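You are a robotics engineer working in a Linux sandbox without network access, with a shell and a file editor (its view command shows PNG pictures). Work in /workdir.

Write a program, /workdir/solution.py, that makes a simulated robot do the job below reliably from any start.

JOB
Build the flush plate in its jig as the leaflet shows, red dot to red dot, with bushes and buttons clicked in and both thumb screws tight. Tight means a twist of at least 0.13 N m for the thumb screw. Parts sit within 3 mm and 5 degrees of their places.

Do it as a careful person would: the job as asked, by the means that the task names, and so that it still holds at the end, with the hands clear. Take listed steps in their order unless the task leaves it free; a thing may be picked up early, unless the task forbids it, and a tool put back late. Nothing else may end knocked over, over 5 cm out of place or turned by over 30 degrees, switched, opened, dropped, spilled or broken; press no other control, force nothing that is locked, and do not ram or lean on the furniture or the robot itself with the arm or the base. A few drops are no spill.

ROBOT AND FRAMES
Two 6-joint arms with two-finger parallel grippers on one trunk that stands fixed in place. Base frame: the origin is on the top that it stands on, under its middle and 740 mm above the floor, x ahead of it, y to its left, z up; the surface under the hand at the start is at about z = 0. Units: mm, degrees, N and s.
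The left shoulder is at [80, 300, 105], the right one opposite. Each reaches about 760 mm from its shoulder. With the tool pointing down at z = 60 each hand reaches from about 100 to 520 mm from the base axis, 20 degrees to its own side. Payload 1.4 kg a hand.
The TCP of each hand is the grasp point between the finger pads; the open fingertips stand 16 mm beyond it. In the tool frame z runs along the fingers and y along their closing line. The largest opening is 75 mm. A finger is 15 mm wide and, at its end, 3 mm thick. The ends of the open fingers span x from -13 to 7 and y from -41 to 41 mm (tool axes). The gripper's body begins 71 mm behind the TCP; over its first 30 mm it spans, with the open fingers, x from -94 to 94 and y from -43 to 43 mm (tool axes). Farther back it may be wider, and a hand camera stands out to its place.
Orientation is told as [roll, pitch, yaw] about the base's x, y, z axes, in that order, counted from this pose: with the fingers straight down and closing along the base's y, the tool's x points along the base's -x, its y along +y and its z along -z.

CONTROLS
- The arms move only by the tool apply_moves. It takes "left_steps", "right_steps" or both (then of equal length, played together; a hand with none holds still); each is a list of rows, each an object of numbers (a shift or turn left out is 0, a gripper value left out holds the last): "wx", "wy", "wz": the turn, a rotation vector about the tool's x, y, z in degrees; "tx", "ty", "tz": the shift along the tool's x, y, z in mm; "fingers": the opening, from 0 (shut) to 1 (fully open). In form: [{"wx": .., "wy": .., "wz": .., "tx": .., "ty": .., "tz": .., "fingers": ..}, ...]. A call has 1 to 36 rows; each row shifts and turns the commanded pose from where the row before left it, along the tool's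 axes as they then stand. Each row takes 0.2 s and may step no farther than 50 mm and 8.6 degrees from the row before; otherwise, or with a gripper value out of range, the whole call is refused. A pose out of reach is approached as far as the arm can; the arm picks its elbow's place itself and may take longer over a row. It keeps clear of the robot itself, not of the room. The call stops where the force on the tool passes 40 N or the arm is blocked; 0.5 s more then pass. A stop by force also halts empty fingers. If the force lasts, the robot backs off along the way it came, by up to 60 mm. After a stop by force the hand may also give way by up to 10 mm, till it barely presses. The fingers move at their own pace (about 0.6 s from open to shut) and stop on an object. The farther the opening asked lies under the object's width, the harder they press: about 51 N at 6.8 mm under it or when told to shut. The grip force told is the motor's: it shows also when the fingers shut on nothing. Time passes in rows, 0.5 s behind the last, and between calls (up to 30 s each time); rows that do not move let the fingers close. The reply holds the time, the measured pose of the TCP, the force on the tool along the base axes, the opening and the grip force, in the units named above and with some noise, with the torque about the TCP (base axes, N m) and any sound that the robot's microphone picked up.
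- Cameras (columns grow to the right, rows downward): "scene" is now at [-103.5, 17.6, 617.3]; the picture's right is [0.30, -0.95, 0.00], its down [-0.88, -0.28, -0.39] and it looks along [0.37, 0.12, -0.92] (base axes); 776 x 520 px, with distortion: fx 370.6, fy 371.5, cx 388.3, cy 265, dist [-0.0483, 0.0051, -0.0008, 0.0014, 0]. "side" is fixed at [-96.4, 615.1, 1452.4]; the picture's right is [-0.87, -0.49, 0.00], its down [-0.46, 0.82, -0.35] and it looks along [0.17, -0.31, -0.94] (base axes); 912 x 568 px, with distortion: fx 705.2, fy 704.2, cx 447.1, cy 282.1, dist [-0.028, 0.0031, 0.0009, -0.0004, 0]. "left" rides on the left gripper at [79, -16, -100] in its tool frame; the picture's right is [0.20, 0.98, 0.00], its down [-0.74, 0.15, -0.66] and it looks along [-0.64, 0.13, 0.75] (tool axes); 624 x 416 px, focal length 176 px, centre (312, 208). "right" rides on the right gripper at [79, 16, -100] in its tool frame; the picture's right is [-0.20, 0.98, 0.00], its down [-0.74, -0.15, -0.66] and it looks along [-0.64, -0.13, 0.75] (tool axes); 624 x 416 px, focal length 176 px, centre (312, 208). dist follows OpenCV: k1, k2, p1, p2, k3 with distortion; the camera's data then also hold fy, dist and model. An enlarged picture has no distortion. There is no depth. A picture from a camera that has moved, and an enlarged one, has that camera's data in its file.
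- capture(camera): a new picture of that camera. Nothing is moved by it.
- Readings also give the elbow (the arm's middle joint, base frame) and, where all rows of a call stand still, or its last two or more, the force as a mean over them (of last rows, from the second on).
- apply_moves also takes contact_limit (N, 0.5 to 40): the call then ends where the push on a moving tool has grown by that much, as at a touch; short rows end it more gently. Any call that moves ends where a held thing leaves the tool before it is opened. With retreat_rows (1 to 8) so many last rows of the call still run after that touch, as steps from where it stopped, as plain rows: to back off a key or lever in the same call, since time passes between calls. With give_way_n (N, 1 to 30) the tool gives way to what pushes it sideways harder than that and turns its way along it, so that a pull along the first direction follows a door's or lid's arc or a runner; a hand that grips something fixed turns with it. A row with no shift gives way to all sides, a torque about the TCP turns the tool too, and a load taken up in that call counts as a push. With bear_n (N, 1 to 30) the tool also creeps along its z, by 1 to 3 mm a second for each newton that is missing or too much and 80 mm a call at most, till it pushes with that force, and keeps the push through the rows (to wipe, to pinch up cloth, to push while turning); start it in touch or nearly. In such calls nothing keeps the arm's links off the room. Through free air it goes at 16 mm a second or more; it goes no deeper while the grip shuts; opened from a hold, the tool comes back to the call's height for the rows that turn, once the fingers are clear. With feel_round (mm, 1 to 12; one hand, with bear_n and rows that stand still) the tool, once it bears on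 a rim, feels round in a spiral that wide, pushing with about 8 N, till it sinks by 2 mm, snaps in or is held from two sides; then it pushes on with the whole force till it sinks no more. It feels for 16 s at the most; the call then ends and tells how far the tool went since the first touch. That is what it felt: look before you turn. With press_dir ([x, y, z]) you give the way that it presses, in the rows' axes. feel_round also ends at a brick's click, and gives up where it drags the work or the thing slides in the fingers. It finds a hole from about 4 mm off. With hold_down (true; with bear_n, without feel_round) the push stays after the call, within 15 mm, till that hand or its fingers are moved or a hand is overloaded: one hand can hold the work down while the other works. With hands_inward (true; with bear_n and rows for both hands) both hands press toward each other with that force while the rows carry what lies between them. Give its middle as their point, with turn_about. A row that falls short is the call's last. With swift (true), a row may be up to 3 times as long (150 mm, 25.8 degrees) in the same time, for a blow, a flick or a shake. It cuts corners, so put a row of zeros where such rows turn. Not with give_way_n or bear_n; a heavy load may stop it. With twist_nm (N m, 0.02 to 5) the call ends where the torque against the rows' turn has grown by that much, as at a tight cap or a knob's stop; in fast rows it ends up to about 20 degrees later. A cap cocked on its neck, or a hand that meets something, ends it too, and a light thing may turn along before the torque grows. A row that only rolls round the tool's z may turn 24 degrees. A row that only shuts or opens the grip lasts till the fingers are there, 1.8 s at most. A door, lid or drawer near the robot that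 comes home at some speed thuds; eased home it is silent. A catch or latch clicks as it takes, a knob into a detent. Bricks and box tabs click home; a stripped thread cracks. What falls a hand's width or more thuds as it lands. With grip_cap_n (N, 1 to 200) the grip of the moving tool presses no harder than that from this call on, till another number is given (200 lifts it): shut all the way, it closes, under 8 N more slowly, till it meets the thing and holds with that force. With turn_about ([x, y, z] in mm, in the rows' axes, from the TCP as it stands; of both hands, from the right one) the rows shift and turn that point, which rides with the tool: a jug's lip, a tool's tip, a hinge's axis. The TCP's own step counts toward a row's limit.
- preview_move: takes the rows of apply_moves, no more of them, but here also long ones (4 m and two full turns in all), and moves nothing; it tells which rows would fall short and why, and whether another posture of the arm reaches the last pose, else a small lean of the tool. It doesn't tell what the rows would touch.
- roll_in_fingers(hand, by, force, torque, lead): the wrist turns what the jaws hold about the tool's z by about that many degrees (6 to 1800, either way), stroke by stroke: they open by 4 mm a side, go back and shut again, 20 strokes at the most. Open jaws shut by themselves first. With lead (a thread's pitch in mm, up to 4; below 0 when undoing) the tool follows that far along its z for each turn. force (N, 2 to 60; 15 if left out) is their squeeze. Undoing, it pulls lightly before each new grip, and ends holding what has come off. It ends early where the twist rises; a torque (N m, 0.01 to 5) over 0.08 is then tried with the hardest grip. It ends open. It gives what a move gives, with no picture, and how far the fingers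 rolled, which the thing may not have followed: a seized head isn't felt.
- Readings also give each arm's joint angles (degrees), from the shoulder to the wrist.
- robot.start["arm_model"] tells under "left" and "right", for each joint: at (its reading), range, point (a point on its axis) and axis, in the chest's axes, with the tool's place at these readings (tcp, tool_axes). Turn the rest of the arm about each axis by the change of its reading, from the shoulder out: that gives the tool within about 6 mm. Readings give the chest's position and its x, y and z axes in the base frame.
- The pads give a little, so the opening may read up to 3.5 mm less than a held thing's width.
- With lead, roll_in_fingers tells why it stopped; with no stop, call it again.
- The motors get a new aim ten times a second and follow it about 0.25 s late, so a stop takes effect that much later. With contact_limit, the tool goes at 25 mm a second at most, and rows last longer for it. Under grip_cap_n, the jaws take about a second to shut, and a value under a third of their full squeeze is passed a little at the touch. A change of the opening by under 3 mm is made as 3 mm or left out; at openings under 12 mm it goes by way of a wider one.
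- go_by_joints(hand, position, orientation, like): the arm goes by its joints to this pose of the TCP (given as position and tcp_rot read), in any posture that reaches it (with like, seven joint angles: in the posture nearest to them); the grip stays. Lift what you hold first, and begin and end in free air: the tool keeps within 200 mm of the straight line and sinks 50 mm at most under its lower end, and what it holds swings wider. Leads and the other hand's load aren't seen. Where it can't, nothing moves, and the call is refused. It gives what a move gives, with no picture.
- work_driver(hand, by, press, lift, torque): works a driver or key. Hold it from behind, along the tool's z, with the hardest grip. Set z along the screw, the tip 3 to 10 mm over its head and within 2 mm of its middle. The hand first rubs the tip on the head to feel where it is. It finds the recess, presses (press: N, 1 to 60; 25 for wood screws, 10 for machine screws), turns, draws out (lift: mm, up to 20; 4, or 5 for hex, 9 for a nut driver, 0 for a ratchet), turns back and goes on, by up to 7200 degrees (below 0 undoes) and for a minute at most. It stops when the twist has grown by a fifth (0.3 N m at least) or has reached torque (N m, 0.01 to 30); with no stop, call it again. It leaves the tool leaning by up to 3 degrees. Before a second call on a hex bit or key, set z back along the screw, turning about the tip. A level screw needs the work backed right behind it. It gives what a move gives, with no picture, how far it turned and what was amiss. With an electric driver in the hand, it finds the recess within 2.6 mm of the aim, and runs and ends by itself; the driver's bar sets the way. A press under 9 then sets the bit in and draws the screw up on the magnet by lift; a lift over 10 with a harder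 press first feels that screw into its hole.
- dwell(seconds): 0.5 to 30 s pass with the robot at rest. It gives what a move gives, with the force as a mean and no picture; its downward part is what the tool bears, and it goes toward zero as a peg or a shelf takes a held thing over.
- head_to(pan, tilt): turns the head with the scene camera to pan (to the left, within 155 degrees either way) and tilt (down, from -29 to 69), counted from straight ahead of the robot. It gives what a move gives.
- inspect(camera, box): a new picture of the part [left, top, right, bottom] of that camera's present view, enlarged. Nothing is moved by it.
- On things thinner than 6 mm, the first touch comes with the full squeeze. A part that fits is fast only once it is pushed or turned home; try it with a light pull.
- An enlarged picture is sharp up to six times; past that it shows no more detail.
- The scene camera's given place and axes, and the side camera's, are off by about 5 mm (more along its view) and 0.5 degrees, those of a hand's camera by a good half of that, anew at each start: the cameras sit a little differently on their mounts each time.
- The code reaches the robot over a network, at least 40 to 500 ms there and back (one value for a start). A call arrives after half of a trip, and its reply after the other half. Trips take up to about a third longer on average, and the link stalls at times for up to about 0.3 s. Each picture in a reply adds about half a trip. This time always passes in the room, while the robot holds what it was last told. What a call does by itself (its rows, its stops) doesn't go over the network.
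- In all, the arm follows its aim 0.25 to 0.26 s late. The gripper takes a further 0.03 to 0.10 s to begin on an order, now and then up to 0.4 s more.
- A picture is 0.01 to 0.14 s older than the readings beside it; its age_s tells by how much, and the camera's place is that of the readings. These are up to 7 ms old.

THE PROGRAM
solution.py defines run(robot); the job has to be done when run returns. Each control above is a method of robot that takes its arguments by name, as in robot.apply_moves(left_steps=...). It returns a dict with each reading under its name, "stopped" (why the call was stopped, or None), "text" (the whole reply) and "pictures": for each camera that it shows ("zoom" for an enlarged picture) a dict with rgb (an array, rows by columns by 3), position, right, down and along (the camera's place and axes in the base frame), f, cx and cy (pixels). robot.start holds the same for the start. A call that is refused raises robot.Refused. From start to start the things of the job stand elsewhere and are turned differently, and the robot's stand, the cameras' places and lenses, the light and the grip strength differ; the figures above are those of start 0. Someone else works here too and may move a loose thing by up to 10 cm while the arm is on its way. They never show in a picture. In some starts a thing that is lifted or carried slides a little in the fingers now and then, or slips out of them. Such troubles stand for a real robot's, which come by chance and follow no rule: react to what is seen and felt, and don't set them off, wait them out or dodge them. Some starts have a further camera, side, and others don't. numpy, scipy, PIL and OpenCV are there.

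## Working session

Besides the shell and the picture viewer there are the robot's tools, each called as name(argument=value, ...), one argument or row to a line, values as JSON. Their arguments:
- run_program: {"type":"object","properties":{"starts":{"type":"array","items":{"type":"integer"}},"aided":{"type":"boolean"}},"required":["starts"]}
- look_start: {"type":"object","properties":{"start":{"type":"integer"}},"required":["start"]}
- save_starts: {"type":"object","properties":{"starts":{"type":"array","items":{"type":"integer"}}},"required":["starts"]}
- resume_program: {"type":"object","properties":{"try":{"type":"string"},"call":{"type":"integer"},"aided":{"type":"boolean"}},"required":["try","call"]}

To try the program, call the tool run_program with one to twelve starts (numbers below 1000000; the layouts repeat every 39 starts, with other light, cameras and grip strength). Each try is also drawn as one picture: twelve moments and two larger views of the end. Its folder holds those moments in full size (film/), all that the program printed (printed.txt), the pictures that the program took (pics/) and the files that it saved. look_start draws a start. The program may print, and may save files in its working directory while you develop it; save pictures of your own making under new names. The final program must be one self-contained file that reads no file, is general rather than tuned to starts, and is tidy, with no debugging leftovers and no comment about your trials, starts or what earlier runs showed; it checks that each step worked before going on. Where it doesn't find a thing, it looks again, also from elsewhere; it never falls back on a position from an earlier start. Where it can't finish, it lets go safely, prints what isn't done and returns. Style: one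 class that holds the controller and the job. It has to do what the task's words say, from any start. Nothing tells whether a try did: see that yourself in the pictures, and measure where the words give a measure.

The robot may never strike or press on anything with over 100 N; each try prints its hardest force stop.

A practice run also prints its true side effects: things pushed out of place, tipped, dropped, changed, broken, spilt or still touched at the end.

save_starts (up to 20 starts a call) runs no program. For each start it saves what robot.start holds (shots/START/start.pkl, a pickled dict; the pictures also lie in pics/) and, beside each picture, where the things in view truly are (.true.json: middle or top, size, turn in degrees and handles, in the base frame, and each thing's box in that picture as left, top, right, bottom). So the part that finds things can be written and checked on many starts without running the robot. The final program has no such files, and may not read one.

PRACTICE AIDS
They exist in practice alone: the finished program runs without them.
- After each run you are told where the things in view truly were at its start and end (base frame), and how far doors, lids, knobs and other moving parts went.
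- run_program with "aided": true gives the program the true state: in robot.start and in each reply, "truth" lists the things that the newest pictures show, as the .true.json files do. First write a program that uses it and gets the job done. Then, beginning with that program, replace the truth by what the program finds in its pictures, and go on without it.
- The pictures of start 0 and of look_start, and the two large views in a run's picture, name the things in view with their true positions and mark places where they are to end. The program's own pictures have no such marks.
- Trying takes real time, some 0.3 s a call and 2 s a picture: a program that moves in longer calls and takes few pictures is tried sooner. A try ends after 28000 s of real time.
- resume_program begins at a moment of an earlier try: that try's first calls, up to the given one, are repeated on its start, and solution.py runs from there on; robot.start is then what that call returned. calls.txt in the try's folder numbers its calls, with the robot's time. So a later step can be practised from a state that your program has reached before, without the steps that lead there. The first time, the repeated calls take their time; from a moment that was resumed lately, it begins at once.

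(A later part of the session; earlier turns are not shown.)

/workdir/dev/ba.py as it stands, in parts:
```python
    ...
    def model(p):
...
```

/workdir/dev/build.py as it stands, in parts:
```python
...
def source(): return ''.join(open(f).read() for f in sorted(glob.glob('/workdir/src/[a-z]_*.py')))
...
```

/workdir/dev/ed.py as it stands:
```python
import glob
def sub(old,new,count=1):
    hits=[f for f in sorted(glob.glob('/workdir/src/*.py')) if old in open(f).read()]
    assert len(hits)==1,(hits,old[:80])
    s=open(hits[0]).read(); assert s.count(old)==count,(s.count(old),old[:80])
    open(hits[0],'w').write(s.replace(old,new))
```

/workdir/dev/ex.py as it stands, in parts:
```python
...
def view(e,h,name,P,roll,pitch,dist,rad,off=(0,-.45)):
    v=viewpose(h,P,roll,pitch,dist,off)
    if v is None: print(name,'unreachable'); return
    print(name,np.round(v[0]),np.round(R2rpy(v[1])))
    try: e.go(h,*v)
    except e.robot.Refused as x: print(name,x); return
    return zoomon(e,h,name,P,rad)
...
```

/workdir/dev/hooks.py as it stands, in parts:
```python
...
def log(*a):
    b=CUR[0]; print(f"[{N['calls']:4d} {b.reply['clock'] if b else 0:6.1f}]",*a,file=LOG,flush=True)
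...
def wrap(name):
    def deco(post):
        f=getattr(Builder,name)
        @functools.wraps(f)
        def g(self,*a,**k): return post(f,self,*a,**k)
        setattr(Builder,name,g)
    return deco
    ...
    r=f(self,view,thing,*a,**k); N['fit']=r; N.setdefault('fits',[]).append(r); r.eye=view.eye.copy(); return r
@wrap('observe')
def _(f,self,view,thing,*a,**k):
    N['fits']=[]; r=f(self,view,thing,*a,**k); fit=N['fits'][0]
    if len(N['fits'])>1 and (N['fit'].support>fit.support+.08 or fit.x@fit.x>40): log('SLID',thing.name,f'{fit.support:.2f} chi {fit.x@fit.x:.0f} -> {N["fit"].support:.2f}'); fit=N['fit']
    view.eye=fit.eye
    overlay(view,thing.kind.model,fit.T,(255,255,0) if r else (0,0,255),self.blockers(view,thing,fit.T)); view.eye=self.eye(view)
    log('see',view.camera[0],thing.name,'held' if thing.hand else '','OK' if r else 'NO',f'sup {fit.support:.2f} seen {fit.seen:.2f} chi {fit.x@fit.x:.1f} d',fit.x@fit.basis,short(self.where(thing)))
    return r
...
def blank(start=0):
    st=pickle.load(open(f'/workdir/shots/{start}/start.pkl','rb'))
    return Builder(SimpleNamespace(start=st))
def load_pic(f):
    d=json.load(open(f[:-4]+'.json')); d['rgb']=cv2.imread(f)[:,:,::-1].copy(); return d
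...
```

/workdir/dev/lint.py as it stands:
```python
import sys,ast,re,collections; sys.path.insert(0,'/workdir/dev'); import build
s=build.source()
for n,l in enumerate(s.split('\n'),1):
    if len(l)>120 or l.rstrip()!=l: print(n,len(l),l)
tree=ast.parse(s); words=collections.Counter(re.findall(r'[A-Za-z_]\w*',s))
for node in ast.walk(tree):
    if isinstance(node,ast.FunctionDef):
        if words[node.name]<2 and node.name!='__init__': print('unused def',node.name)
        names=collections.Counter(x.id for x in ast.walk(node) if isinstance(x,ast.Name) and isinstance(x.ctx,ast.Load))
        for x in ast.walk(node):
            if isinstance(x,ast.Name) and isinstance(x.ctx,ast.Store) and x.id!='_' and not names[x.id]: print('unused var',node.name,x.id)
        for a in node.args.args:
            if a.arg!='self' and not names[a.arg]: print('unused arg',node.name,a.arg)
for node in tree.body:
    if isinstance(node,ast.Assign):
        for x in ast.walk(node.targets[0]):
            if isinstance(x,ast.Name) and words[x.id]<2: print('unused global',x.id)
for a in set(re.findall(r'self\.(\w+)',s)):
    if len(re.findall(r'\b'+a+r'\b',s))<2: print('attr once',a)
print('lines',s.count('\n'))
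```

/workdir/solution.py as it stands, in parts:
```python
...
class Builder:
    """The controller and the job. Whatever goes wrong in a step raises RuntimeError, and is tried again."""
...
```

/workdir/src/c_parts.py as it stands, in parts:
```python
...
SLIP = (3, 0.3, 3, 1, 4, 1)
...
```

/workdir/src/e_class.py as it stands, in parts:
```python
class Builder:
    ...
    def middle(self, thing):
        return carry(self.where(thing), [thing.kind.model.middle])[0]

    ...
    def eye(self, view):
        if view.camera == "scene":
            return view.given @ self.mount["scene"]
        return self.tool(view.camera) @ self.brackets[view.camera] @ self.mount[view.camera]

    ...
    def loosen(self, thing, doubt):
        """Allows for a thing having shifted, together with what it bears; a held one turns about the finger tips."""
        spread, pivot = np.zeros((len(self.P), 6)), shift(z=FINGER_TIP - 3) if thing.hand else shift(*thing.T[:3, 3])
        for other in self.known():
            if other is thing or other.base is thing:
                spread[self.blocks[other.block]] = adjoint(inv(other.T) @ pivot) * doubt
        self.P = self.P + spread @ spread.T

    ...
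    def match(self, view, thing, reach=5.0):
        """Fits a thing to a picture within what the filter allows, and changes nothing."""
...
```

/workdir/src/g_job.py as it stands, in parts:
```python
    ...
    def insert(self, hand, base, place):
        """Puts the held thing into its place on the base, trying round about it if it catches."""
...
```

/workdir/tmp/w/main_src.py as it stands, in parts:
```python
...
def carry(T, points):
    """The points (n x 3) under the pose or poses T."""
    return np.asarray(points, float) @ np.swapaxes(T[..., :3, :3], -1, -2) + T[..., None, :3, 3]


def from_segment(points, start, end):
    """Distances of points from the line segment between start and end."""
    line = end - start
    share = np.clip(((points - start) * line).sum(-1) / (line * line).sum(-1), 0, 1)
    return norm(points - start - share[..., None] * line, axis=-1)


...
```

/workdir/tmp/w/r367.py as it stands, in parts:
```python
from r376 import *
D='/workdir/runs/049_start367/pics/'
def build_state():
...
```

```bash
cd /workdir/tmp/w; cat > cmp367.py <<'E'
from replay import *
D='/workdir/runs/049_start367/pics/'
ims=[]
p0=load_pic(D+'277_zoom.png')
for n in (277,280,288,303,311,345):
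    p=load_pic(D+f'{n}_zoom.png'); s=1500/p['f']
    c0=np.array([p0['cx'],p0['cy']]); c=np.array([p['cx'],p['cy']])
    ray=(np.array([322,230])-c0)/p0['f']
    A=np.c_[np.eye(2)*s, -s*c-1500*ray+(200,280)]
    im=cv2.warpAffine(p['rgb'][:,:,::-1],A,(400,520),flags=cv2.INTER_CUBIC)
    for y in range(0,520,40): cv2.line(im,(0,y),(400,y),(255,255,255),1) if y%80==0 else None
    cv2.putText(im,str(n),(5,20),0,.7,(0,255,255),2); ims.append(im)
cv2.imwrite('/workdir/v/c367.png',np.vstack([np.hstack(ims[:3]),np.hstack(ims[3:])]))
E
python3 cmp367.py
```

```text
Traceback (most recent call last):
  File "/workdir/tmp/w/cmp367.py", line 1, in <module>
    from replay import *
ModuleNotFoundError: No module named 'replay'
```

View /workdir/v/c367.png

```text
The path /workdir/v/c367.png does not exist. Please provide a valid path.
```

```bash
cd /workdir/tmp/w; export PYTHONPATH=/workdir/dev; python3 cmp367.py
```

```text
Traceback (most recent call last):
  File "/workdir/tmp/w/cmp367.py", line 1, in <module>
    from replay import *
  File "/workdir/dev/replay.py", line 2, in <module>
    from hooks import *
  File "/workdir/dev/hooks.py", line 5, in <module>
    SRC=build.source().replace('                if merit > kind.merit','                NOTE(merit,name,score,T[2,2])\n                if merit > kind.merit'); M.NOTE=lambda *a:N['merits'].append(a); open('main_src.py','w').write(SRC); exec(compile(SRC,os.path.abspath('main_src.py'),'exec'),M.__dict__)
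                                                                                                                                                                                                                                            ~~~~^^^^^^^^^^^^^^^^^^^^^^^^^^^^^^^^^^^^^^^^^^^^^^^^^^^^^^^^^^^^^^^
  File "/workdir/tmp/w/main_src.py", line 14, in <module>
    import cv2
ModuleNotFoundError: No module named 'cv2'
```

View /workdir/v/c367.png

```text
The path /workdir/v/c367.png does not exist. Please provide a valid path.
```

```bash
cd /workdir/tmp/w; sed -i "1i import sys; sys.path.insert(0,'/workdir/dev')" cmp367.py; python3 cmp367.py
```

```text
(no output)
```

View /workdir/v/c367.png

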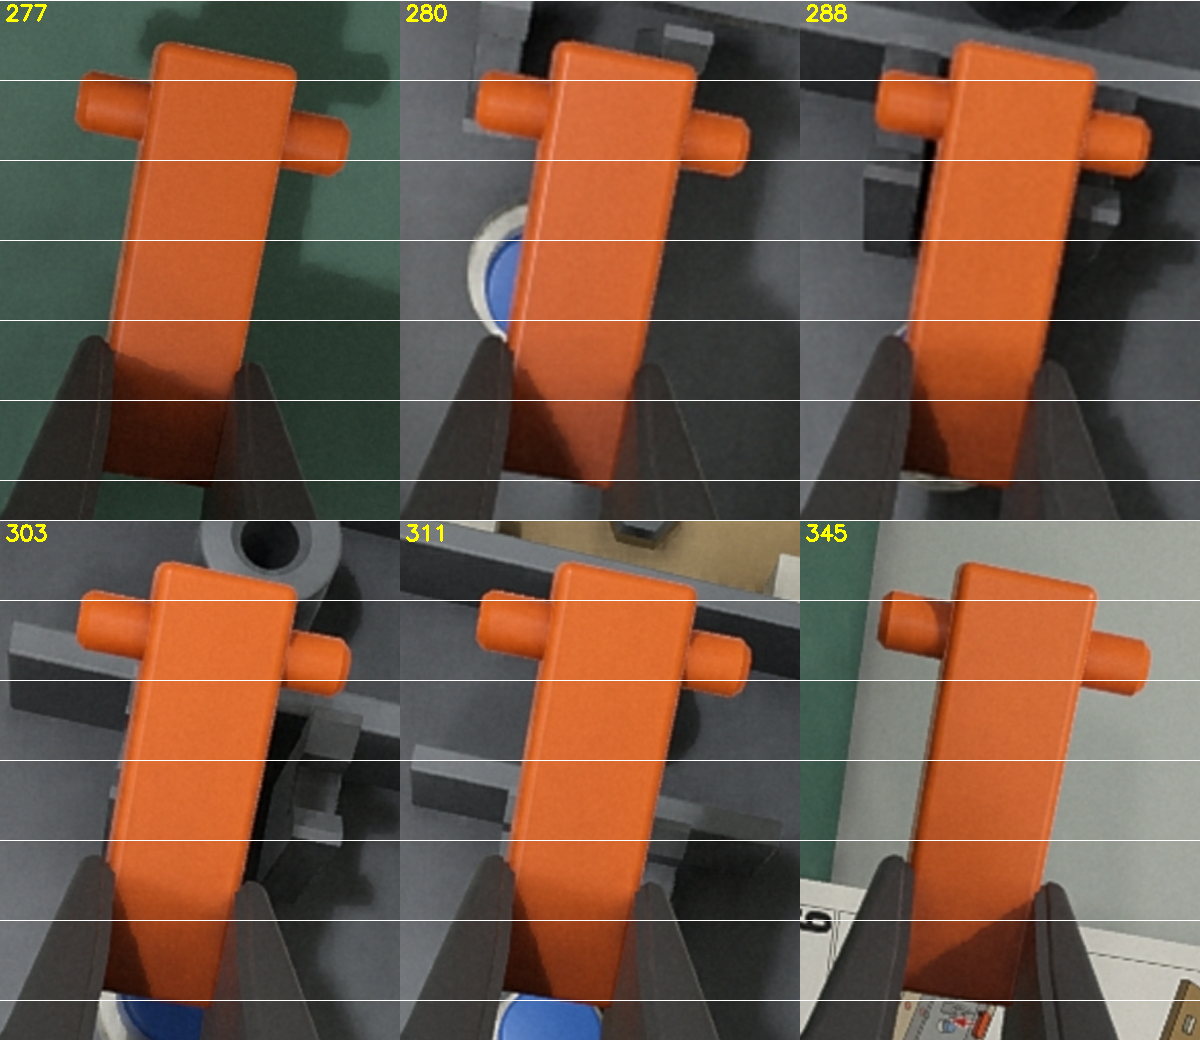

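```bash
cd /workdir; cat > tmp/ed51.py <<'E'
import sys; sys.path.insert(0,'/workdir/dev')
from ed import sub
sub('''        fit = self.match(view, thing, reach)
        if thing.hand:
            steady = self.P
            self.loosen(thing, SLIP)
            slid = self.match(view, thing, 8)
            fit, self.P = (slid, self.P) if slid.support > fit.support + 0.08 or fit.x @ fit.x > 40 else (fit, steady)
''','''        fit = self.match(view, thing, reach)
        if thing.hand:
            fit = self.follow_slip(view, thing, fit)
''')
sub('''    def take_bearings(self''','''    def follow_slip(self, view, thing, steady):
        """The steady fit of a held thing, or one that has it slid. A slide along the line of sight needs more proof."""
        before, eye = self.P, view.eye[:3, 3]
        self.loosen(thing, SLIP)
        slid = self.match(view, thing, 8)
        aside = from_segment(carry(slid.T, [thing.kind.model.middle])[0], eye, 2 * self.middle(thing) - eye)
        if slid.support > steady.support + (0.08 if aside > 1.7 else 0.22) or steady.x @ steady.x > 40:
            return slid
        self.P = before
        return steady

    def take_bearings(self''')
E
python3 tmp/ed51.py; python3 - <<'E'
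s=open('/workdir/dev/hooks.py').read()
a=s.index("    N['fits']=[]; r=f(self,view,thing,*a,**k); fit=N['fits'][0]"); b=s.index("    view.eye=fit.eye")
s=s[:a]+"""    N['fits']=[]; N['chosen']=None; r=f(self,view,thing,*a,**k); fit=N['chosen'] or N['fits'][0]
"""+s[b:]
s=s.replace("@wrap('observe')","""@wrap('follow_slip')
def _(f,self,view,thing,steady):
    r=N['chosen']=f(self,view,thing,steady); slid=N['fit']; eye=view.eye[:3,3]
    aside=from_segment(carry(slid.T,[thing.kind.model.middle])[0],eye,2*self.middle(thing)-eye)
    if r is slid or slid.support>steady.support+.08: log('SLID' if r is slid else 'NOSLID',thing.name,f'{steady.support:.2f} chi {steady.x@steady.x:.0f} -> {slid.support:.2f} aside {aside:.1f}',slid.x@slid.basis)
    return r
@wrap('forget_arm')
def _(f,self,hand):
    if CUR[0]: log('FORGET',hand)
    f(self,hand)
@wrap('calibrate')
def _(f,self,hand): log('CALIBRATE',hand); f(self,hand); log('CALIBRATED',hand)
@wrap('observe')""")
open('/workdir/dev/hooks.py','w').write(s)
E
cd tmp/w; python3 r367.py; cut -c1-200 log.txt | grep -v "frame\|jig\|rack"
```

```text
[ 266  369.9] see l rocker  OK sup 0.70 seen 0.96 chi 4.8 d [ 1.1 -0.8  1.2  0.9 -0.2  0.3] [552.4  18.7   4.3] tilt 0.4 yaw 25.6
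[ 270  369.9] see l rocker  OK sup 0.75 seen 1.00 chi 0.6 d [ 1.1 -0.5  1.6 -0.2 -0.1 -0. ] [552.5  18.7   4.3] tilt 0.4 yaw 25.6
[ 277  369.9] grasp [-0.2  1.9 -0.2  0.   0.4  0. ] [-32.3   0.    9.9 176.5  -0.   35.1]
[ 277  369.9] see l rocker held OK sup 0.60 seen 0.73 chi 2.3 d [-0.   0.1 -2.9 -0.1  0.5  0.2] [552.   20.8  20.8] tilt 1.0 yaw 25.8
[ 280  369.9] see l rocker held OK sup 0.61 seen 0.75 chi 2.2 d [-0.  -0.2 -2.4 -0.6  0.2 -0.4] [296.6 362.2  77.1] tilt 1.2 yaw 89.2
[ 280  369.9] in hand [-0.   0.2 -0.9 -0.7  0.7 -0.2] to place [-1.8 -0.8 32.1 -0.8  1.  -0.8]
[ 282  369.9] NOSLID rocker 0.60 chi 1 -> 0.71 aside 1.2 [-1.1  0.1  0.2 -1.4  7.6 -0.1]
[ 282  369.9] see l rocker held OK sup 0.60 seen 0.77 chi 1.0 d [ 0.  -0.1 -2.   0.1  0.5  0.1] [296.5 365.6  61.9] tilt 16.6 yaw 90.8
[ 282  369.9] in hand [-0.1  0.3 -1.3 -0.6  1.2 -0.1] to place [  1.7  -0.7  16.9   0.4 -16.5   0.9]
[ 288  369.9] NOSLID rocker 0.66 chi 9 -> 0.75 aside 0.9 [-1.   0.  -0.4 -1.5 12.2 -0.3]
[ 288  369.9] see l rocker held OK sup 0.66 seen 0.75 chi 9.0 d [-1.   0.  -0.3 -0.5  0.4  0.1] [296.1 362.2  58.4] tilt 18.6 yaw 90.0
[ 288  369.9] in hand [-0.9  0.3 -1.5 -1.1  1.5  0.1] to place [ -1.8  -0.3  13.4   1.5 -18.5   0.3]
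[ 297  369.9] see l rocker held OK sup 0.68 seen 0.75 chi 1.0 d [-0.2  0.   0.6 -0.3  0.4  0. ] [298.7 365.7  61.2] tilt 20.1 yaw 90.1
[ 297  369.9] in hand [-1.2  0.3 -1.6 -1.4  1.9  0.1] to place [  1.8  -3.   16.2   0.6 -20.1   0.2]
[ 303  369.9] see l rocker held OK sup 0.60 seen 0.75 chi 2.7 d [-0.1  0.1  2.3 -0.5  0.  -0. ] [290.7 366.5  72.8] tilt 21.7 yaw 91.4
[ 303  369.9] in hand [-1.2  0.3 -1.3 -1.9  1.9  0. ] to place [  2.5   5.   27.8   1.  -21.6   1.5]
[ 307  369.9] see l rocker held OK sup 0.61 seen 0.76 chi 1.6 d [-0.1  0.1  2.  -0.2 -0.1  0. ] [291.5 366.9  93.8] tilt 21.8 yaw 91.4
[ 307  369.9] in hand [-1.2  0.3 -1.  -2.1  1.8  0.1] to place [  3.    4.3  48.9   0.8 -21.7   1.5]
[ 311  369.9] see l rocker held OK sup 0.61 seen 0.76 chi 0.8 d [-0.1  0.1  1.4 -0.1 -0.1 -0. ] [291.4 368.  114.9] tilt 21.9 yaw 91.5
[ 311  369.9] in hand [-1.2  0.3 -0.9 -2.2  1.7  0. ] to place [  4.1   4.4  69.9   0.8 -21.9   1.6]
[ 311  369.9] 36 [np.int64(26), np.int64(26), np.int64(24)]
[ 311  369.9] 36 [np.int64(0), np.int64(12), np.int64(12)]
```

```bash
cd /workdir; python3 -c "import sys;sys.path.insert(0,'dev');import build;open('solution.py','w').write(build.source())"; python3 dev/lint.py; cp solution.py tmp/solution_v51.py; cd tmp/w; python3 - <<'E'
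import sys; sys.path.insert(0,'/workdir/dev')
from replay import *
b=blank(0)
import importlib.util
sp=importlib.util.spec_from_file_location('old','/workdir/tmp/solution_v49.py'); old=importlib.util.module_from_spec(sp); sp.loader.exec_module(old)
o=old.Builder(b.robot)
print(max(np.abs(b.P[b.blocks[k],b.blocks[l]]-o.P[o.blocks[k],o.blocks[l]]).max() for k in b.blocks for l in b.blocks), set(b.blocks)==set(o.blocks), set(o.__dict__)^set(b.__dict__))
E
cd /workdir; cp dev/head.txt solution.py; echo "run=guard(full)" >> solution.py
```

```text
lines 2083
0.0 True set()
```

run_program(
  starts=[376,411,413,414,418,420,406,390,396,392,416,425],
)

```text
start 376: the program ran to its end; ended at 1549 s after 905 calls; force stops 0; side effects: none; picture: runs/051_start376/film.png
truly, at the start (base frame, mm): back frame middle [147.0, 33.0, 16.0], turned -100.0 degrees; face plate middle [531.0, 151.0, 7.0], turned -150.0 degrees; blue push rod middle [75.0, -545.0, 5.0], turned -145.0 degrees; rocker middle [457.0, -735.0, 5.0], turned -136.0 degrees; green push rod middle [406.0, -692.0, 5.0], turned 11.0 degrees; rocker middle [484.0, -523.0, 5.0], turned -40.0 degrees; spring middle [275.0, -449.0, 45.0], turned -85.0 degrees; spring middle [278.0, -489.0, 45.0], turned -85.0 degrees; spring middle [282.0, -529.0, 45.0], turned -85.0 degrees; spring middle [285.0, -569.0, 45.0], turned -85.0 degrees; guide bush middle [469.0, -251.0, 9.0], turned 71.0 degrees; thumb screw middle [175.0, -341.0, 15.0], turned 173.0 degrees; large button middle [473.0, -363.0, 8.0], turned 35.0 degrees; guide bush middle [246.0, -722.0, 9.0], turned 89.0 degrees; thumb screw middle [365.0, -428.0, 11.0], turned 127.0 degrees; small button middle [382.0, -530.0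, 8.0], turned 95.0 degrees
truly, at the end (base frame, mm): back frame middle [295.0, -220.0, 34.0], turned -90.0 degrees; face plate middle [295.0, -220.0, 41.0], turned -90.0 degrees; blue push rod middle [294.0, -158.0, 24.0], turned 168.0 degrees; rocker middle [294.0, -292.0, 46.0], turned -90.0 degrees; green push rod middle [294.0, -282.0, 24.0], turned 169.0 degrees; rocker middle [294.0, -148.0, 46.0], turned 89.0 degrees; spring middle [276.0, -206.0, 37.0], turned -13.0 degrees; spring middle [312.0, -206.0, 37.0], turned -75.0 degrees; spring middle [277.0, -260.0, 37.0], turned -46.0 degrees; spring middle [312.0, -259.0, 37.0], turned -74.0 degrees; guide bush middle [294.0, -158.0, 23.0], turned -80.0 degrees; thumb screw middle [295.0, -334.0, 45.0], turned -92.0 degrees; large button middle [295.0, -177.0, 48.0], turned 90.0 degrees; guide bush middle [295.0, -282.0, 23.0], turned -101.0 degrees; thumb screw middle [294.0, -106.0, 45.0], turned 149.0 degrees; small button middle [295.0, -280.0, 48.0], turned 90.0 degrees
The flush plate is built.
cpu 128 calls 905

start 411: the program ran to its end; ended at 1314 s after 901 calls; force stops 0; side effects: none; picture: runs/051_start411/film.png
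truly, at the start (base frame, mm): back frame middle [161.0, 555.0, 16.0], turned 36.0 degrees; face plate middle [455.0, 654.0, 7.0], turned -108.0 degrees; blue push rod middle [476.0, 171.0, 5.0], turned -151.0 degrees; rocker middle [508.0, -23.0, 5.0], turned 130.0 degrees; green push rod middle [480.0, -129.0, 5.0], turned -30.0 degrees; rocker middle [603.0, -114.0, 5.0], turned -127.0 degrees; spring middle [289.0, 60.0, 45.0], turned -90.0 degrees; spring middle [289.0, 20.0, 45.0], turned -90.0 degrees; spring middle [289.0, -20.0, 45.0], turned -90.0 degrees; spring middle [289.0, -60.0, 45.0], turned -90.0 degrees; guide bush middle [459.0, 327.0, 9.0], turned -44.0 degrees; thumb screw middle [195.0, -104.0, 11.0], turned 123.0 degrees; large button middle [414.0, -9.0, 8.0], turned 93.0 degrees; guide bush middle [474.0, 287.0, 9.0], turned 165.0 degrees; thumb screw middle [358.0, -192.0, 11.0], turned -47.0 degrees; small button middle [109.0, 118.0, 8.0], turned -164.0 degrees
truly, at the end (base frame, mm): back frame middle [295.0, 280.0, 34.0], turned -90.0 degrees; face plate middle [295.0, 280.0, 41.0], turned -90.0 degrees; blue push rod middle [295.0, 342.0, 24.0], turned 136.0 degrees; rocker middle [296.0, 207.0, 46.0], turned -90.0 degrees; green push rod middle [295.0, 217.0, 24.0], turned 133.0 degrees; rocker middle [295.0, 351.0, 46.0], turned 90.0 degrees; spring middle [277.0, 294.0, 37.0], turned -44.0 degrees; spring middle [313.0, 293.0, 37.0], turned -50.0 degrees; spring middle [277.0, 239.0, 37.0], turned -60.0 degrees; spring middle [313.0, 240.0, 37.0], turned -14.0 degrees; thumb screw middle [296.0, 166.0, 45.0], turned 166.0 degrees; large button middle [295.0, 323.0, 48.0], turned 90.0 degrees; thumb screw middle [294.0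, 394.0, 45.0], turned 89.0 degrees; small button middle [295.0, 220.0, 48.0], turned -90.0 degrees; parts board middle [265.0, -40.0, 20.0], turned -90.0 degrees
The flush plate is built.
cpu 72 calls 901

start 413: the program ran to its end; ended at 1286 s after 777 calls; force stops 0; side effects: none; picture: runs/051_start413/film.png
truly, at the start (base frame, mm): back frame middle [223.0, 544.0, 16.0], turned 62.0 degrees; face plate middle [458.0, 388.0, 7.0], turned 99.0 degrees; blue push rod middle [331.0, -64.0, 5.0], turned 22.0 degrees; rocker middle [567.0, -230.0, 5.0], turned 38.0 degrees; green push rod middle [391.0, -256.0, 5.0], turned -37.0 degrees; rocker middle [497.0, -40.0, 5.0], turned -77.0 degrees; spring middle [261.0, -29.0, 45.0], turned -84.0 degrees; spring middle [265.0, -69.0, 45.0], turned -84.0 degrees; spring middle [269.0, -109.0, 45.0], turned -84.0 degrees; spring middle [274.0, -149.0, 45.0], turned -84.0 degrees; guide bush middle [89.0, -132.0, 9.0], turned 84.0 degrees; thumb screw middle [252.0, -298.0, 11.0], turned -17.0 degrees; large button middle [459.0, 87.0, 8.0], turned -109.0 degrees; guide bush middle [313.0, -297.0, 9.0], turned 151.0 degrees; thumb screw middle [271.0, -339.0, 11.0], turned -13.0 degrees; small button middle [410.0, -130.0, 8.0], turned 66.0 degrees
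truly, at the end (base frame, mm): back frame middle [295.0, 180.0, 34.0], turned -90.0 degrees; face plate middle [295.0, 179.0, 41.0], turned -90.0 degrees; blue push rod middle [294.0, 242.0, 24.0], turned 166.0 degrees; rocker middle [294.0, 252.0, 46.0], turned 91.0 degrees; green push rod middle [296.0, 118.0, 24.0], turned 66.0 degrees; rocker middle [296.0, 107.0, 46.0], turned -90.0 degrees; spring middle [277.0, 193.0, 37.0], turned -57.0 degrees; spring middle [313.0, 193.0, 37.0], turned -43.0 degrees; spring middle [278.0, 139.0, 37.0], turned -58.0 degrees; spring middle [314.0, 140.0, 37.0], turned 18.0 degrees; guide bush middle [295.0, 242.0, 23.0], turned 20.0 degrees; thumb screw middle [295.0, 66.0, 45.0], turned -71.0 degrees; large button middle [295.0, 223.0, 48.0], turned -90.0 degrees; guide bush middle [295.0, 118.0, 23.0], turned -81.0 degrees; thumb screw middle [295.0, 294.0, 45.0], turned 111.0 degrees; small button middle [295.0, 120.0, 48.0], turned 90.0 degrees
The flush plate is built.
cpu 69 calls 777

start 414: the program ran to its end; ended at 2984 s after 1609 calls; force stops 0; side effects: none; picture: runs/051_start414/film.png
truly, at the start (base frame, mm): back frame middle [135.0, 639.0, 16.0], turned -124.0 degrees; face plate middle [410.0, 721.0, 7.0], turned 88.0 degrees; blue push rod middle [136.0, 281.0, 5.0], turned -6.0 degrees; rocker middle [170.0, 54.0, 5.0], turned 139.0 degrees; green push rod middle [132.0, 112.0, 5.0], turned -102.0 degrees; rocker middle [58.0, 70.0, 5.0], turned 145.0 degrees; spring middle [327.0, 29.0, 45.0], turned -81.0 degrees; spring middle [333.0, -11.0, 45.0], turned -81.0 degrees; spring middle [340.0, -50.0, 45.0], turned -81.0 degrees; spring middle [346.0, -90.0,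 45.0], turned -81.0 degrees; guide bush middle [116.0, -97.0, 9.0], turned 149.0 degrees; thumb screw middle [247.0, -240.0, 11.0], turned -124.0 degrees; large button middle [468.0, 313.0, 8.0], turned -50.0 degrees; guide bush middle [467.0, 34.0, 9.0], turned -53.0 degrees; thumb screw middle [448.0, -209.0, 11.0], turned -23.0 degrees; small button middle [609.0, -5.0, 8.0], turned -123.0 degrees
truly, at the end (base frame, mm): back frame middle [265.0, 445.0, 41.0], turned -136.0 degrees; face plate middle [410.0, 721.0, 7.0], turned 88.0 degrees; blue push rod middle [346.0, 485.0, 29.0], turned -105.0 degrees; rocker middle [170.0, 54.0, 5.0], turned 139.0 degrees; green push rod middle [132.0, 112.0, 5.0], turned -102.0 degrees; rocker middle [58.0, 70.0, 5.0], turned 145.0 degrees; spring middle [327.0, 29.0, 45.0], turned -81.0 degrees; spring middle [333.0, -11.0, 45.0], turned -81.0 degrees; spring middle [340.0, -50.0, 45.0], turned -81.0 degrees; spring middle [346.0, -90.0, 45.0], turned -81.0 degrees; guide bush middle [339.0, 486.0, 29.0], turned 83.0 degrees; thumb screw middle [247.0, -240.0, 11.0], turned -124.0 degrees; large button middle [468.0, 313.0, 8.0], turned -50.0 degrees; guide bush middle [221.0, 400.0, 39.0], turned 44.0 degrees; thumb screw middle [448.0, -209.0, 11.0], turned -23.0 degrees; small button middle [609.0, -5.0, 8.0], turned -123.0 degrees
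KeyError('too many setbacks')
cpu 473 calls 1609

start 418: the program ran to its end; ended at 1296 s after 796 calls; force stops 0; side effects: none; picture: runs/051_start418/film.png
truly, at the start (base frame, mm): back frame middle [228.0, 613.0, 16.0], turned -95.0 degrees; face plate middle [380.0, 616.0, 7.0], turned 90.0 degrees; blue push rod middle [441.0, 144.0, 5.0], turned -159.0 degrees; rocker middle [70.0, 83.0, 5.0], turned -162.0 degrees; green push rod middle [491.0, 66.0, 5.0], turned -150.0 degrees; rocker middle [378.0, 32.0, 5.0], turned -141.0 degrees; spring middle [289.0, 60.0, 45.0], turned -90.0 degrees; spring middle [289.0, 20.0, 45.0], turned -90.0 degrees; spring middle [289.0, -20.0, 45.0], turned -90.0 degrees; spring middle [289.0, -60.0, 45.0], turned -90.0 degrees; guide bush middle [103.0, -91.0, 9.0], turned -171.0 degrees; thumb screw middle [496.0, -19.0, 11.0], turned -127.0 degrees; large button middle [458.0, 378.0, 8.0], turned -159.0 degrees; guide bush middle [410.0, -54.0, 9.0], turned -59.0 degrees; thumb screw middle [158.0, -94.0, 11.0], turned -71.0 degrees; small button middle [555.0, -145.0, 8.0], turned -23.0 degrees
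truly, at the end (base frame, mm): back frame middle [295.0, 279.0, 34.0], turned -90.0 degrees; face plate middle [296.0, 279.0, 41.0], turned -90.0 degrees; blue push rod middle [296.0, 341.0, 24.0], turned -164.0 degrees; rocker middle [296.0, 207.0, 46.0], turned -90.0 degrees; green push rod middle [296.0, 217.0, 24.0], turned 0.0 degrees; rocker middle [296.0, 351.0, 46.0], turned 90.0 degrees; spring middle [278.0, 293.0, 37.0], turned -91.0 degrees; spring middle [314.0, 294.0, 37.0], turned -44.0 degrees; spring middle [278.0, 239.0, 37.0], turned -58.0 degrees; spring middle [314.0, 239.0, 37.0], turned -59.0 degrees; guide bush middle [295.0, 341.0, 23.0], turned 112.0 degrees; thumb screw middle [296.0, 165.0, 45.0], turned 152.0 degrees; large button middle [295.0, 322.0, 48.0], turned -90.0 degrees; guide bush middle [295.0, 217.0, 23.0], turned 99.0 degrees; thumb screw middle [295.0, 393.0, 45.0], turned 123.0 degrees; small button middle [295.0, 219.0, 48.0], turned 90.0 degrees
The flush plate is built.
cpu 79 calls 796

start 420: the program ran to its end; ended at 1122 s after 807 calls; force stops 0; side effects: none; picture: runs/051_start420/film.png
truly, at the start (base frame, mm): back frame middle [86.0, 579.0, 16.0], turned 67.0 degrees; face plate middle [416.0, 665.0, 7.0], turned -85.0 degrees; blue push rod middle [374.0, 232.0, 5.0], turned -137.0 degrees; rocker middle [361.0, 46.0, 5.0], turned -92.0 degrees; green push rod middle [129.0, -172.0, 5.0], turned 163.0 degrees; rocker middle [540.0, -70.0, 5.0], turned 172.0 degrees; spring middle [238.0, 129.0, 45.0], turned -91.0 degrees; spring middle [238.0, 89.0, 45.0], turned -91.0 degrees; spring middle [237.0, 49.0, 45.0], turned -91.0 degrees; spring middle [237.0, 9.0,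 45.0], turned -91.0 degrees; guide bush middle [457.0, 47.0, 9.0], turned -108.0 degrees; thumb screw middle [424.0, 131.0, 11.0], turned 125.0 degrees; large button middle [432.0, 369.0, 8.0], turned -103.0 degrees; guide bush middle [248.0, -166.0, 9.0], turned 155.0 degrees; thumb screw middle [230.0, -110.0, 11.0], turned -86.0 degrees; small button middle [392.0, -49.0, 8.0], turned -52.0 degrees
truly, at the end (base frame, mm): back frame middle [245.0, 331.0, 34.0], turned -90.0 degrees; face plate middle [245.0, 331.0, 41.0], turned -90.0 degrees; blue push rod middle [244.0, 392.0, 24.0], turned -150.0 degrees; rocker middle [244.0, 403.0, 46.0], turned 88.0 degrees; green push rod middle [244.0, 269.0, 24.0], turned 146.0 degrees; rocker middle [244.0, 259.0, 46.0], turned -90.0 degrees; spring middle [226.0, 345.0, 37.0], turned -93.0 degrees; spring middle [263.0, 345.0, 37.0], turned -96.0 degrees; spring middle [226.0, 291.0, 37.0], turned -48.0 degrees; spring middle [262.0, 291.0, 37.0], turned -94.0 degrees; guide bush middle [245.0, 393.0, 23.0], turned -45.0 degrees; thumb screw middle [244.0, 445.0, 45.0], turned 136.0 degrees; large button middle [245.0, 374.0, 48.0], turned -90.0 degrees; guide bush middle [245.0, 269.0, 23.0], turned 129.0 degrees; thumb screw middle [245.0, 217.0, 45.0], turned -155.0 degrees; small button middle [245.0, 271.0, 48.0], turned -90.0 degrees
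The flush plate is built.
cpu 73 calls 807

start 406: the program ran to its end; ended at 1162 s after 797 calls; force stops 0; side effects: none; picture: runs/051_start406/film.png
truly, at the start (base frame, mm): back frame middle [159.0, 690.0, 16.0], turned -117.0 degrees; face plate middle [393.0, 603.0, 7.0], turned 98.0 degrees; blue push rod middle [623.0, -20.0, 6.0], turned -99.0 degrees; rocker middle [538.0, 14.0, 5.0], turned 26.0 degrees; green push rod middle [436.0, -233.0, 5.0], turned -140.0 degrees; rocker middle [82.0, -121.0, 5.0], turned 135.0 degrees; spring middle [304.0, 55.0, 45.0], turned -90.0 degrees; spring middle [304.0, 15.0, 45.0], turned -90.0 degrees; spring middle [304.0, -25.0, 45.0], turned -90.0 degrees; spring middle [304.0, -65.0, 45.0], turned -90.0 degrees; guide bush middle [161.0, 52.0, 9.0], turned -19.0 degrees; thumb screw middle [505.0, 46.0, 11.0], turned -126.0 degrees; large button middle [463.0, 332.0, 8.0], turned 106.0 degrees; guide bush middle [126.0, -222.0, 9.0], turned 115.0 degrees; thumb screw middle [379.0, 7.0, 11.0], turned 77.0 degrees; small button middle [393.0, -96.0, 8.0], turned -96.0 degrees
truly, at the end (base frame, mm): back frame middle [295.0, 281.0, 34.0], turned -90.0 degrees; face plate middle [393.0, 603.0, 7.0], turned 98.0 degrees; blue push rod middle [623.0, -20.0, 6.0], turned -99.0 degrees; rocker middle [538.0, 14.0, 5.0], turned 26.0 degrees; green push rod middle [436.0, -233.0, 5.0], turned -140.0 degrees; rocker middle [82.0, -121.0, 5.0], turned 135.0 degrees; spring middle [304.0, 55.0, 45.0], turned -90.0 degrees; spring middle [304.0, 15.0, 45.0], turned -90.0 degrees; spring middle [304.0, -25.0, 45.0], turned -90.0 degrees; spring middle [304.0, -65.0, 45.0], turned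 -90.0 degrees; guide bush middle [296.0, 343.0, 23.0], turned 27.0 degrees; thumb screw middle [505.0, 46.0, 11.0], turned -126.0 degrees; large button middle [463.0, 332.0, 8.0], turned 106.0 degrees; guide bush middle [126.0, -222.0, 9.0], turned 115.0 degrees; thumb screw middle [379.0, 7.0, 11.0], turned 77.0 degrees; small button middle [393.0, -96.0, 8.0], turned -96.0 degrees
KeyError('too many setbacks')
cpu 241 calls 797

start 390: the program ran to its end; ended at 1296 s after 860 calls; force stops 0; side effects: none; picture: runs/051_start390/film.png
truly, at the start (base frame, mm): back frame middle [219.0, 504.0, 16.0], turned 118.0 degrees; face plate middle [494.0, 569.0, 7.0], turned 56.0 degrees; blue push rod middle [393.0, -145.0, 5.0], turned 85.0 degrees; rocker middle [54.0, -149.0, 5.0], turned -70.0 degrees; green push rod middle [213.0, -129.0, 21.0], turned 71.0 degrees; rocker middle [574.0, -177.0, 5.0], turned 170.0 degrees; spring middle [289.0, -40.0, 45.0], turned -90.0 degrees; spring middle [289.0, -80.0, 45.0], turned -90.0 degrees; spring middle [289.0, -120.0, 45.0], turned -90.0 degrees; spring middle [289.0, -160.0, 45.0], turned -90.0 degrees; guide bush middle [422.0, 271.0, 9.0], turned -48.0 degrees; thumb screw middle [169.0, -257.0, 11.0], turned 120.0 degrees; large button middle [467.0, 41.0, 8.0], turned -93.0 degrees; guide bush middle [356.0, -215.0, 9.0], turned 65.0 degrees; thumb screw middle [211.0, -327.0, 11.0], turned 93.0 degrees; small button middle [450.0, -74.0, 8.0], turned 94.0 degrees
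truly, at the end (base frame, mm): back frame middle [295.0, 180.0, 34.0], turned -90.0 degrees; face plate middle [295.0, 181.0, 41.0], turned -90.0 degrees; blue push rod middle [295.0, 242.0, 24.0], turned 155.0 degrees; rocker middle [294.0, 252.0, 46.0], turned 89.0 degrees; green push rod middle [295.0, 118.0, 24.0], turned 54.0 degrees; rocker middle [295.0, 108.0, 46.0], turned -90.0 degrees; spring middle [277.0, 194.0, 37.0], turned -88.0 degrees; spring middle [314.0, 194.0, 37.0], turned -86.0 degrees; spring middle [277.0, 140.0, 37.0], turned -44.0 degrees; spring middle [313.0, 140.0, 37.0], turned -103.0 degrees; guide bush middle [295.0, 242.0, 23.0], turned -52.0 degrees; thumb screw middle [295.0, 294.0, 45.0], turned -157.0 degrees; large button middle [295.0, 223.0, 48.0], turned -90.0 degrees; guide bush middle [295.0, 118.0, 23.0], turned 96.0 degrees; thumb screw middle [295.0, 66.0, 45.0], turned 173.0 degrees; small button middle [295.0, 120.0, 48.0], turned 90.0 degrees
The flush plate is built.
cpu 75 calls 860

start 396: the program ran to its end; ended at 1498 s after 928 calls; force stops 0; side effects: none; picture: runs/051_start396/film.png
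truly, at the start (base frame, mm): back frame middle [160.0, 498.0, 16.0], turned 126.0 degrees; face plate middle [503.0, 452.0, 7.0], turned -115.0 degrees; blue push rod middle [411.0, 18.0, 5.0], turned 102.0 degrees; rocker middle [127.0, -240.0, 5.0], turned -83.0 degrees; green push rod middle [105.0, -124.0, 5.0], turned -40.0 degrees; rocker middle [511.0, -401.0, 5.0], turned -71.0 degrees; spring middle [289.0, -140.0, 45.0], turned -90.0 degrees; spring middle [289.0, -180.0, 45.0], turned -90.0 degrees; spring middle [289.0, -220.0, 45.0], turned -90.0 degrees; spring middle [289.0, -260.0, 45.0], turned -90.0 degrees; guide bush middle [444.0, 148.0, 9.0], turned -119.0 degrees; thumb screw middle [404.0, -399.0, 11.0], turned 164.0 degrees; large button middle [488.0, 49.0, 8.0], turned -92.0 degrees; guide bush middle [461.0, -223.0, 9.0], turned -84.0 degrees; thumb screw middle [319.0, -100.0, 15.0], turned -81.0 degrees; small button middle [231.0, -460.0, 8.0], turned 44.0 degrees
truly, at the end (base frame, mm): back frame middle [295.0, 80.0, 34.0], turned -90.0 degrees; face plate middle [294.0, 80.0, 41.0], turned -90.0 degrees; blue push rod middle [294.0, 143.0, 24.0], turned 14.0 degrees; rocker middle [294.0, 8.0, 46.0], turned -90.0 degrees; green push rod middle [295.0, 18.0, 24.0], turned 87.0 degrees; spring middle [276.0, 94.0, 37.0], turned -104.0 degrees; spring middle [312.0, 94.0, 37.0], turned -103.0 degrees; spring middle [276.0, 40.0, 37.0], turned 16.0 degrees; spring middle [313.0, 40.0, 37.0], turned -59.0 degrees; guide bush middle [295.0, 142.0, 23.0], turned -94.0 degrees; thumb screw middle [294.0, 194.0, 45.0], turned 83.0 degrees; large button middle [295.0, 123.0, 48.0], turned -90.0 degrees; guide bush middle [295.0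, 18.0, 23.0], turned 28.0 degrees; thumb screw middle [295.0, -34.0, 45.0], turned -5.0 degrees; small button middle [295.0, 20.0, 48.0], turned 91.0 degrees; parts board middle [265.0, -240.0, 20.0], turned -90.0 degrees
The flush plate is built.
cpu 90 calls 928

start 392: the program ran to its end; ended at 1416 s after 996 calls; force stops 0; side effects: none; picture: runs/051_start392/film.png
truly, at the start (base frame, mm): back frame middle [197.0, 56.0, 16.0], turned -61.0 degrees; face plate middle [540.0, 4.0, 7.0], turned -4.0 degrees; blue push rod middle [423.0, -614.0, 5.0], turned -12.0 degrees; rocker middle [173.0, -773.0, 5.0], turned 22.0 degrees; green push rod middle [407.0, -695.0, 5.0], turned 98.0 degrees; spring middle [289.0, -540.0, 45.0], turned -90.0 degrees; spring middle [289.0, -580.0, 45.0], turned -90.0 degrees; spring middle [289.0, -620.0, 45.0], turned -90.0 degrees; spring middle [289.0, -660.0, 45.0], turned -90.0 degrees; guide bush middle [138.0, -345.0, 9.0], turned -171.0 degrees; thumb screw middle [350.0, -497.0, 11.0], turned -29.0 degrees; large button middle [39.0, -510.0, 8.0], turned 50.0 degrees; guide bush middle [405.0, -785.0, 9.0], turned -113.0 degrees; thumb screw middle [310.0, -796.0, 11.0], turned 6.0 degrees; small button middle [523.0, -704.0, 8.0], turned 173.0 degrees; parts board middle [265.0, -640.0, 20.0], turned -90.0 degrees
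truly, at the end (base frame, mm): back frame middle [295.0, -321.0, 34.0], turned -90.0 degrees; face plate middle [296.0, -321.0, 41.0], turned -90.0 degrees; blue push rod middle [295.0, -259.0, 24.0], turned -5.0 degrees; rocker middle [295.0, -249.0, 46.0], turned 89.0 degrees; green push rod middle [295.0, -383.0, 24.0], turned 12.0 degrees; spring middle [277.0, -307.0, 37.0], turned -44.0 degrees; spring middle [313.0, -307.0, 37.0], turned -90.0 degrees; spring middle [277.0, -361.0, 37.0], turned -78.0 degrees; spring middle [313.0, -361.0, 37.0], turned -32.0 degrees; thumb screw middle [295.0, -207.0, 45.0], turned 116.0 degrees; large button middle [295.0, -278.0, 48.0], turned 90.0 degrees; guide bush middle [295.0, -383.0, 23.0], turned 83.0 degrees; thumb screw middle [295.0, -435.0, 45.0], turned -175.0 degrees; small button middle [295.0, -381.0, 48.0], turned -90.0 degrees; parts board middle [265.0, -641.0, 20.0], turned -90.0 degrees
The flush plate is built.
cpu 117 calls 996

start 416: the program ran to its end; ended at 2920 s after 1359 calls; force stops 0; side effects: none; picture: runs/051_start416/film.png
truly, at the start (base frame, mm): back frame middle [163.0, -16.0, 16.0], turned -96.0 degrees; face plate middle [430.0, -13.0, 7.0], turned -77.0 degrees; blue push rod middle [50.0, -478.0, 5.0], turned 18.0 degrees; rocker middle [79.0, -725.0, 5.0], turned 41.0 degrees; green push rod middle [122.0, -491.0, 5.0], turned -72.0 degrees; rocker middle [367.0, -631.0, 5.0], turned -63.0 degrees; spring middle [289.0, -540.0, 45.0], turned -90.0 degrees; spring middle [289.0, -580.0, 45.0], turned -90.0 degrees; spring middle [289.0, -620.0, 45.0], turned -90.0 degrees; spring middle [289.0, -660.0, 45.0], turned -90.0 degrees; guide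 bush middle [473.0, -527.0, 9.0], turned 118.0 degrees; thumb screw middle [141.0, -402.0, 11.0], turned 170.0 degrees; large button middle [438.0, -244.0, 8.0], turned -157.0 degrees; guide bush middle [593.0, -742.0, 9.0], turned 60.0 degrees; thumb screw middle [337.0, -514.0, 11.0], turned -124.0 degrees; small button middle [476.0, -659.0, 8.0], turned 46.0 degrees
truly, at the end (base frame, mm): back frame middle [295.0, -320.0, 34.0], turned -90.0 degrees; face plate middle [430.0, -13.0, 7.0], turned -77.0 degrees; blue push rod middle [50.0, -478.0, 5.0], turned 18.0 degrees; rocker middle [79.0, -725.0, 5.0], turned 41.0 degrees; green push rod middle [122.0, -491.0, 5.0], turned -72.0 degrees; rocker middle [367.0, -631.0, 5.0], turned -63.0 degrees; spring middle [289.0, -540.0, 45.0], turned -90.0 degrees; spring middle [289.0, -580.0, 45.0], turned -90.0 degrees; spring middle [289.0, -620.0, 45.0], turned -90.0 degrees; spring middle [289.0, -660.0, 45.0], turned -90.0 degrees; guide bush middle [473.0, -527.0, 9.0], turned 118.0 degrees; large button middle [438.0, -244.0, 8.0], turned -157.0 degrees; guide bush middle [593.0, -742.0, 9.0], turned 60.0 degrees; thumb screw middle [337.0, -514.0, 11.0], turned -124.0 degrees; small button middle [476.0, -659.0, 8.0], turned 46.0 degrees; leaflet middle [645.0, -361.0, 133.0], turned -87.0 degrees
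KeyError('too many setbacks')
cpu 711 calls 1359

start 425: the program ran to its end; ended at 1456 s after 865 calls; force stops 0; side effects: none; picture: runs/051_start425/film.png
truly, at the start (base frame, mm): back frame middle [136.0, 559.0, 16.0], turned 28.0 degrees; face plate middle [448.0, 477.0, 7.0], turned -142.0 degrees; blue push rod middle [103.0, 169.0, 5.0], turned 146.0 degrees; rocker middle [457.0, -122.0, 5.0], turned 15.0 degrees; green push rod middle [69.0, 120.0, 5.0], turned 112.0 degrees; rocker middle [369.0, -78.0, 5.0], turned 93.0 degrees; spring middle [239.0, -90.0, 45.0], turned -90.0 degrees; spring middle [239.0, -130.0, 45.0], turned -90.0 degrees; spring middle [239.0, -170.0, 45.0], turned -90.0 degrees; spring middle [239.0, -210.0, 45.0], turned -90.0 degrees; guide bush middle [298.0, -108.0, 9.0], turned -82.0 degrees; thumb screw middle [382.0, -20.0, 11.0], turned 84.0 degrees; large button middle [416.0, 108.0, 8.0], turned 167.0 degrees; guide bush middle [113.0, 36.0, 9.0], turned 38.0 degrees; thumb screw middle [278.0, -50.0, 15.0], turned -78.0 degrees; small button middle [505.0, -258.0, 8.0], turned 92.0 degrees
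truly, at the end (base frame, mm): back frame middle [245.0, 130.0, 34.0], turned -90.0 degrees; face plate middle [244.0, 130.0, 41.0], turned -90.0 degrees; blue push rod middle [244.0, 192.0, 24.0], turned -2.0 degrees; rocker middle [245.0, 58.0, 46.0], turned -89.0 degrees; green push rod middle [245.0, 68.0, 24.0], turned 74.0 degrees; rocker middle [243.0, 202.0, 46.0], turned 89.0 degrees; spring middle [226.0, 144.0, 37.0], turned -16.0 degrees; spring middle [262.0, 144.0, 37.0], turned -15.0 degrees; spring middle [262.0, 90.0, 37.0], turned -15.0 degrees; spring middle [226.0, 90.0, 37.0], turned -73.0 degrees; guide bush middle [245.0, 68.0, 23.0], turned 41.0 degrees; thumb screw middle [245.0, 16.0, 45.0], turned -61.0 degrees; large button middle [245.0, 173.0, 48.0], turned 90.0 degrees; guide bush middle [245.0, 192.0, 23.0], turned -64.0 degrees; thumb screw middle [244.0, 244.0, 45.0], turned -29.0 degrees; small button middle [245.0, 70.0, 48.0], turned 91.0 degrees
The flush plate is built.
cpu 94 calls 865
```

```bash
cd /workdir; cp tmp/solution_v49.py solution.py; for s in 376 411 413 414 418 420 406 390 396 392 416 425; do f=runs/051_start$s/log.txt; echo "$s cal $(grep -c 'CALIBRATE ' $f) forget $(grep -c FORGET $f) setb $(grep -c SETBACK $f) slid $(grep -c '] SLID' $f) noslid $(grep -c NOSLID $f) sinkfail $(grep -c 'SINK.*False' $f)"; done; for s in 414 406 416; do echo == $s; grep SETBACK runs/051_start$s/log.txt | cut -c1-150; done
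```

```text
376 cal 2 forget 1 setb 0 slid 1 noslid 1 sinkfail 0
411 cal 2 forget 0 setb 0 slid 0 noslid 0 sinkfail 1
413 cal 2 forget 0 setb 0 slid 0 noslid 1 sinkfail 0
414 cal 8 forget 7 setb 15 slid 0 noslid 1 sinkfail 2
418 cal 2 forget 0 setb 0 slid 0 noslid 2 sinkfail 0
420 cal 2 forget 0 setb 0 slid 3 noslid 1 sinkfail 0
406 cal 21 forget 138 setb 15 slid 1 noslid 0 sinkfail 2
390 cal 2 forget 0 setb 0 slid 1 noslid 2 sinkfail 1
396 cal 2 forget 0 setb 2 slid 0 noslid 0 sinkfail 1
392 cal 2 forget 1 setb 1 slid 0 noslid 3 sinkfail 2
416 cal 8 forget 9 setb 15 slid 0 noslid 0 sinkfail 0
425 cal 2 forget 0 setb 0 slid 0 noslid 1 sinkfail 0
== 414
[ 186  292.6] SETBACK put in a blue rod : the blue rod or its place is not seen
[ 200  314.6] SETBACK put in a blue rod : the left arm falls short
[ 309  519.0] SETBACK put in a blue rod : no blue rod is found
[ 407  707.8] SETBACK put in a blue rod : no blue rod is found
[ 529  933.0] SETBACK put in a blue rod : no blue rod is found
[ 629 1126.2] SETBACK put in a blue rod : no blue rod is found
[ 727 1318.3] SETBACK put in a blue rod : no blue rod is found
[ 828 1511.7] SETBACK put in a blue rod : no blue rod is found
[ 943 1723.2] SETBACK put in a blue rod : no blue rod is found
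[1041 1905.6] SETBACK put in a blue rod : no blue rod is found
[1140 2101.0] SETBACK put in a blue rod : no blue rod is found
[1289 2383.6] SETBACK put in a blue rod : no blue rod is found
[1406 2602.2] SETBACK put in a blue rod : no blue rod is found
[1506 2788.1] SETBACK put in a blue rod : no blue rod is found
[1609 2982.9] SETBACK put in a blue rod : no blue rod is found
== 406
[ 104  126.4] SETBACK put in a bush : the right camera does not find its bearings
[ 189  226.2] SETBACK put in a bush : the right camera does not find its bearings
[ 217  264.9] SETBACK put in a bush : the right camera does not find its bearings
[ 245  293.8] SETBACK put in a bush : the right camera does not find its bearings
[ 293  372.5] SETBACK put in a bush : the right camera does not find its bearings
[ 321  402.4] SETBACK put in a bush : the right camera does not find its bearings
[ 349  432.3] SETBACK put in a bush : the right camera does not find its bearings
[ 377  476.6] SETBACK put in a bush : the right camera does not find its bearings
[ 432  552.7] SETBACK put in a bush : the right camera does not find its bearings
[ 460  581.7] SETBACK put in a bush : the right camera does not find its bearings
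[ 492  637.0] SETBACK put in a bush : the right camera does not find its bearings
[ 549  723.8] SETBACK put in a bush : the right camera does not find its bearings
[ 739 1081.7] SETBACK put in a bush : the right camera does not find its bearings
[ 769 1132.0] SETBACK put in a bush : the right camera does not find its bearings
[ 797 1161.9] SETBACK put in a bush : the right camera does not find its bearings
== 416
[ 114  167.4] SETBACK put in a frame : stopped in row 12 (right hand): the held thing left the tool; the commanded pose is now the measured one
[ 209  376.5] SETBACK put in a frame : no frame is found
[ 292  563.2] SETBACK put in a frame : no frame is found
[ 376  749.6] SETBACK put in a frame : no frame is found
[ 479  976.8] SETBACK put in a frame : no frame is found
[ 563 1164.2] SETBACK put in a frame : no frame is found
[ 648 1349.8] SETBACK put in a frame : no frame is found
[ 730 1537.1] SETBACK put in a frame : no frame is found
[ 835 1757.4] SETBACK put in a frame : no frame is found
[ 921 1947.8] SETBACK put in a frame : no frame is found
[1001 2130.7] SETBACK put in a frame : no frame is found
[1087 2323.6] SETBACK put in a frame : no frame is found
[1189 2553.4] SETBACK put in a frame : no frame is found
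[1273 2735.4] SETBACK put in a frame : no frame is found
[1359 2919.8] SETBACK put in a frame : no frame is found
```

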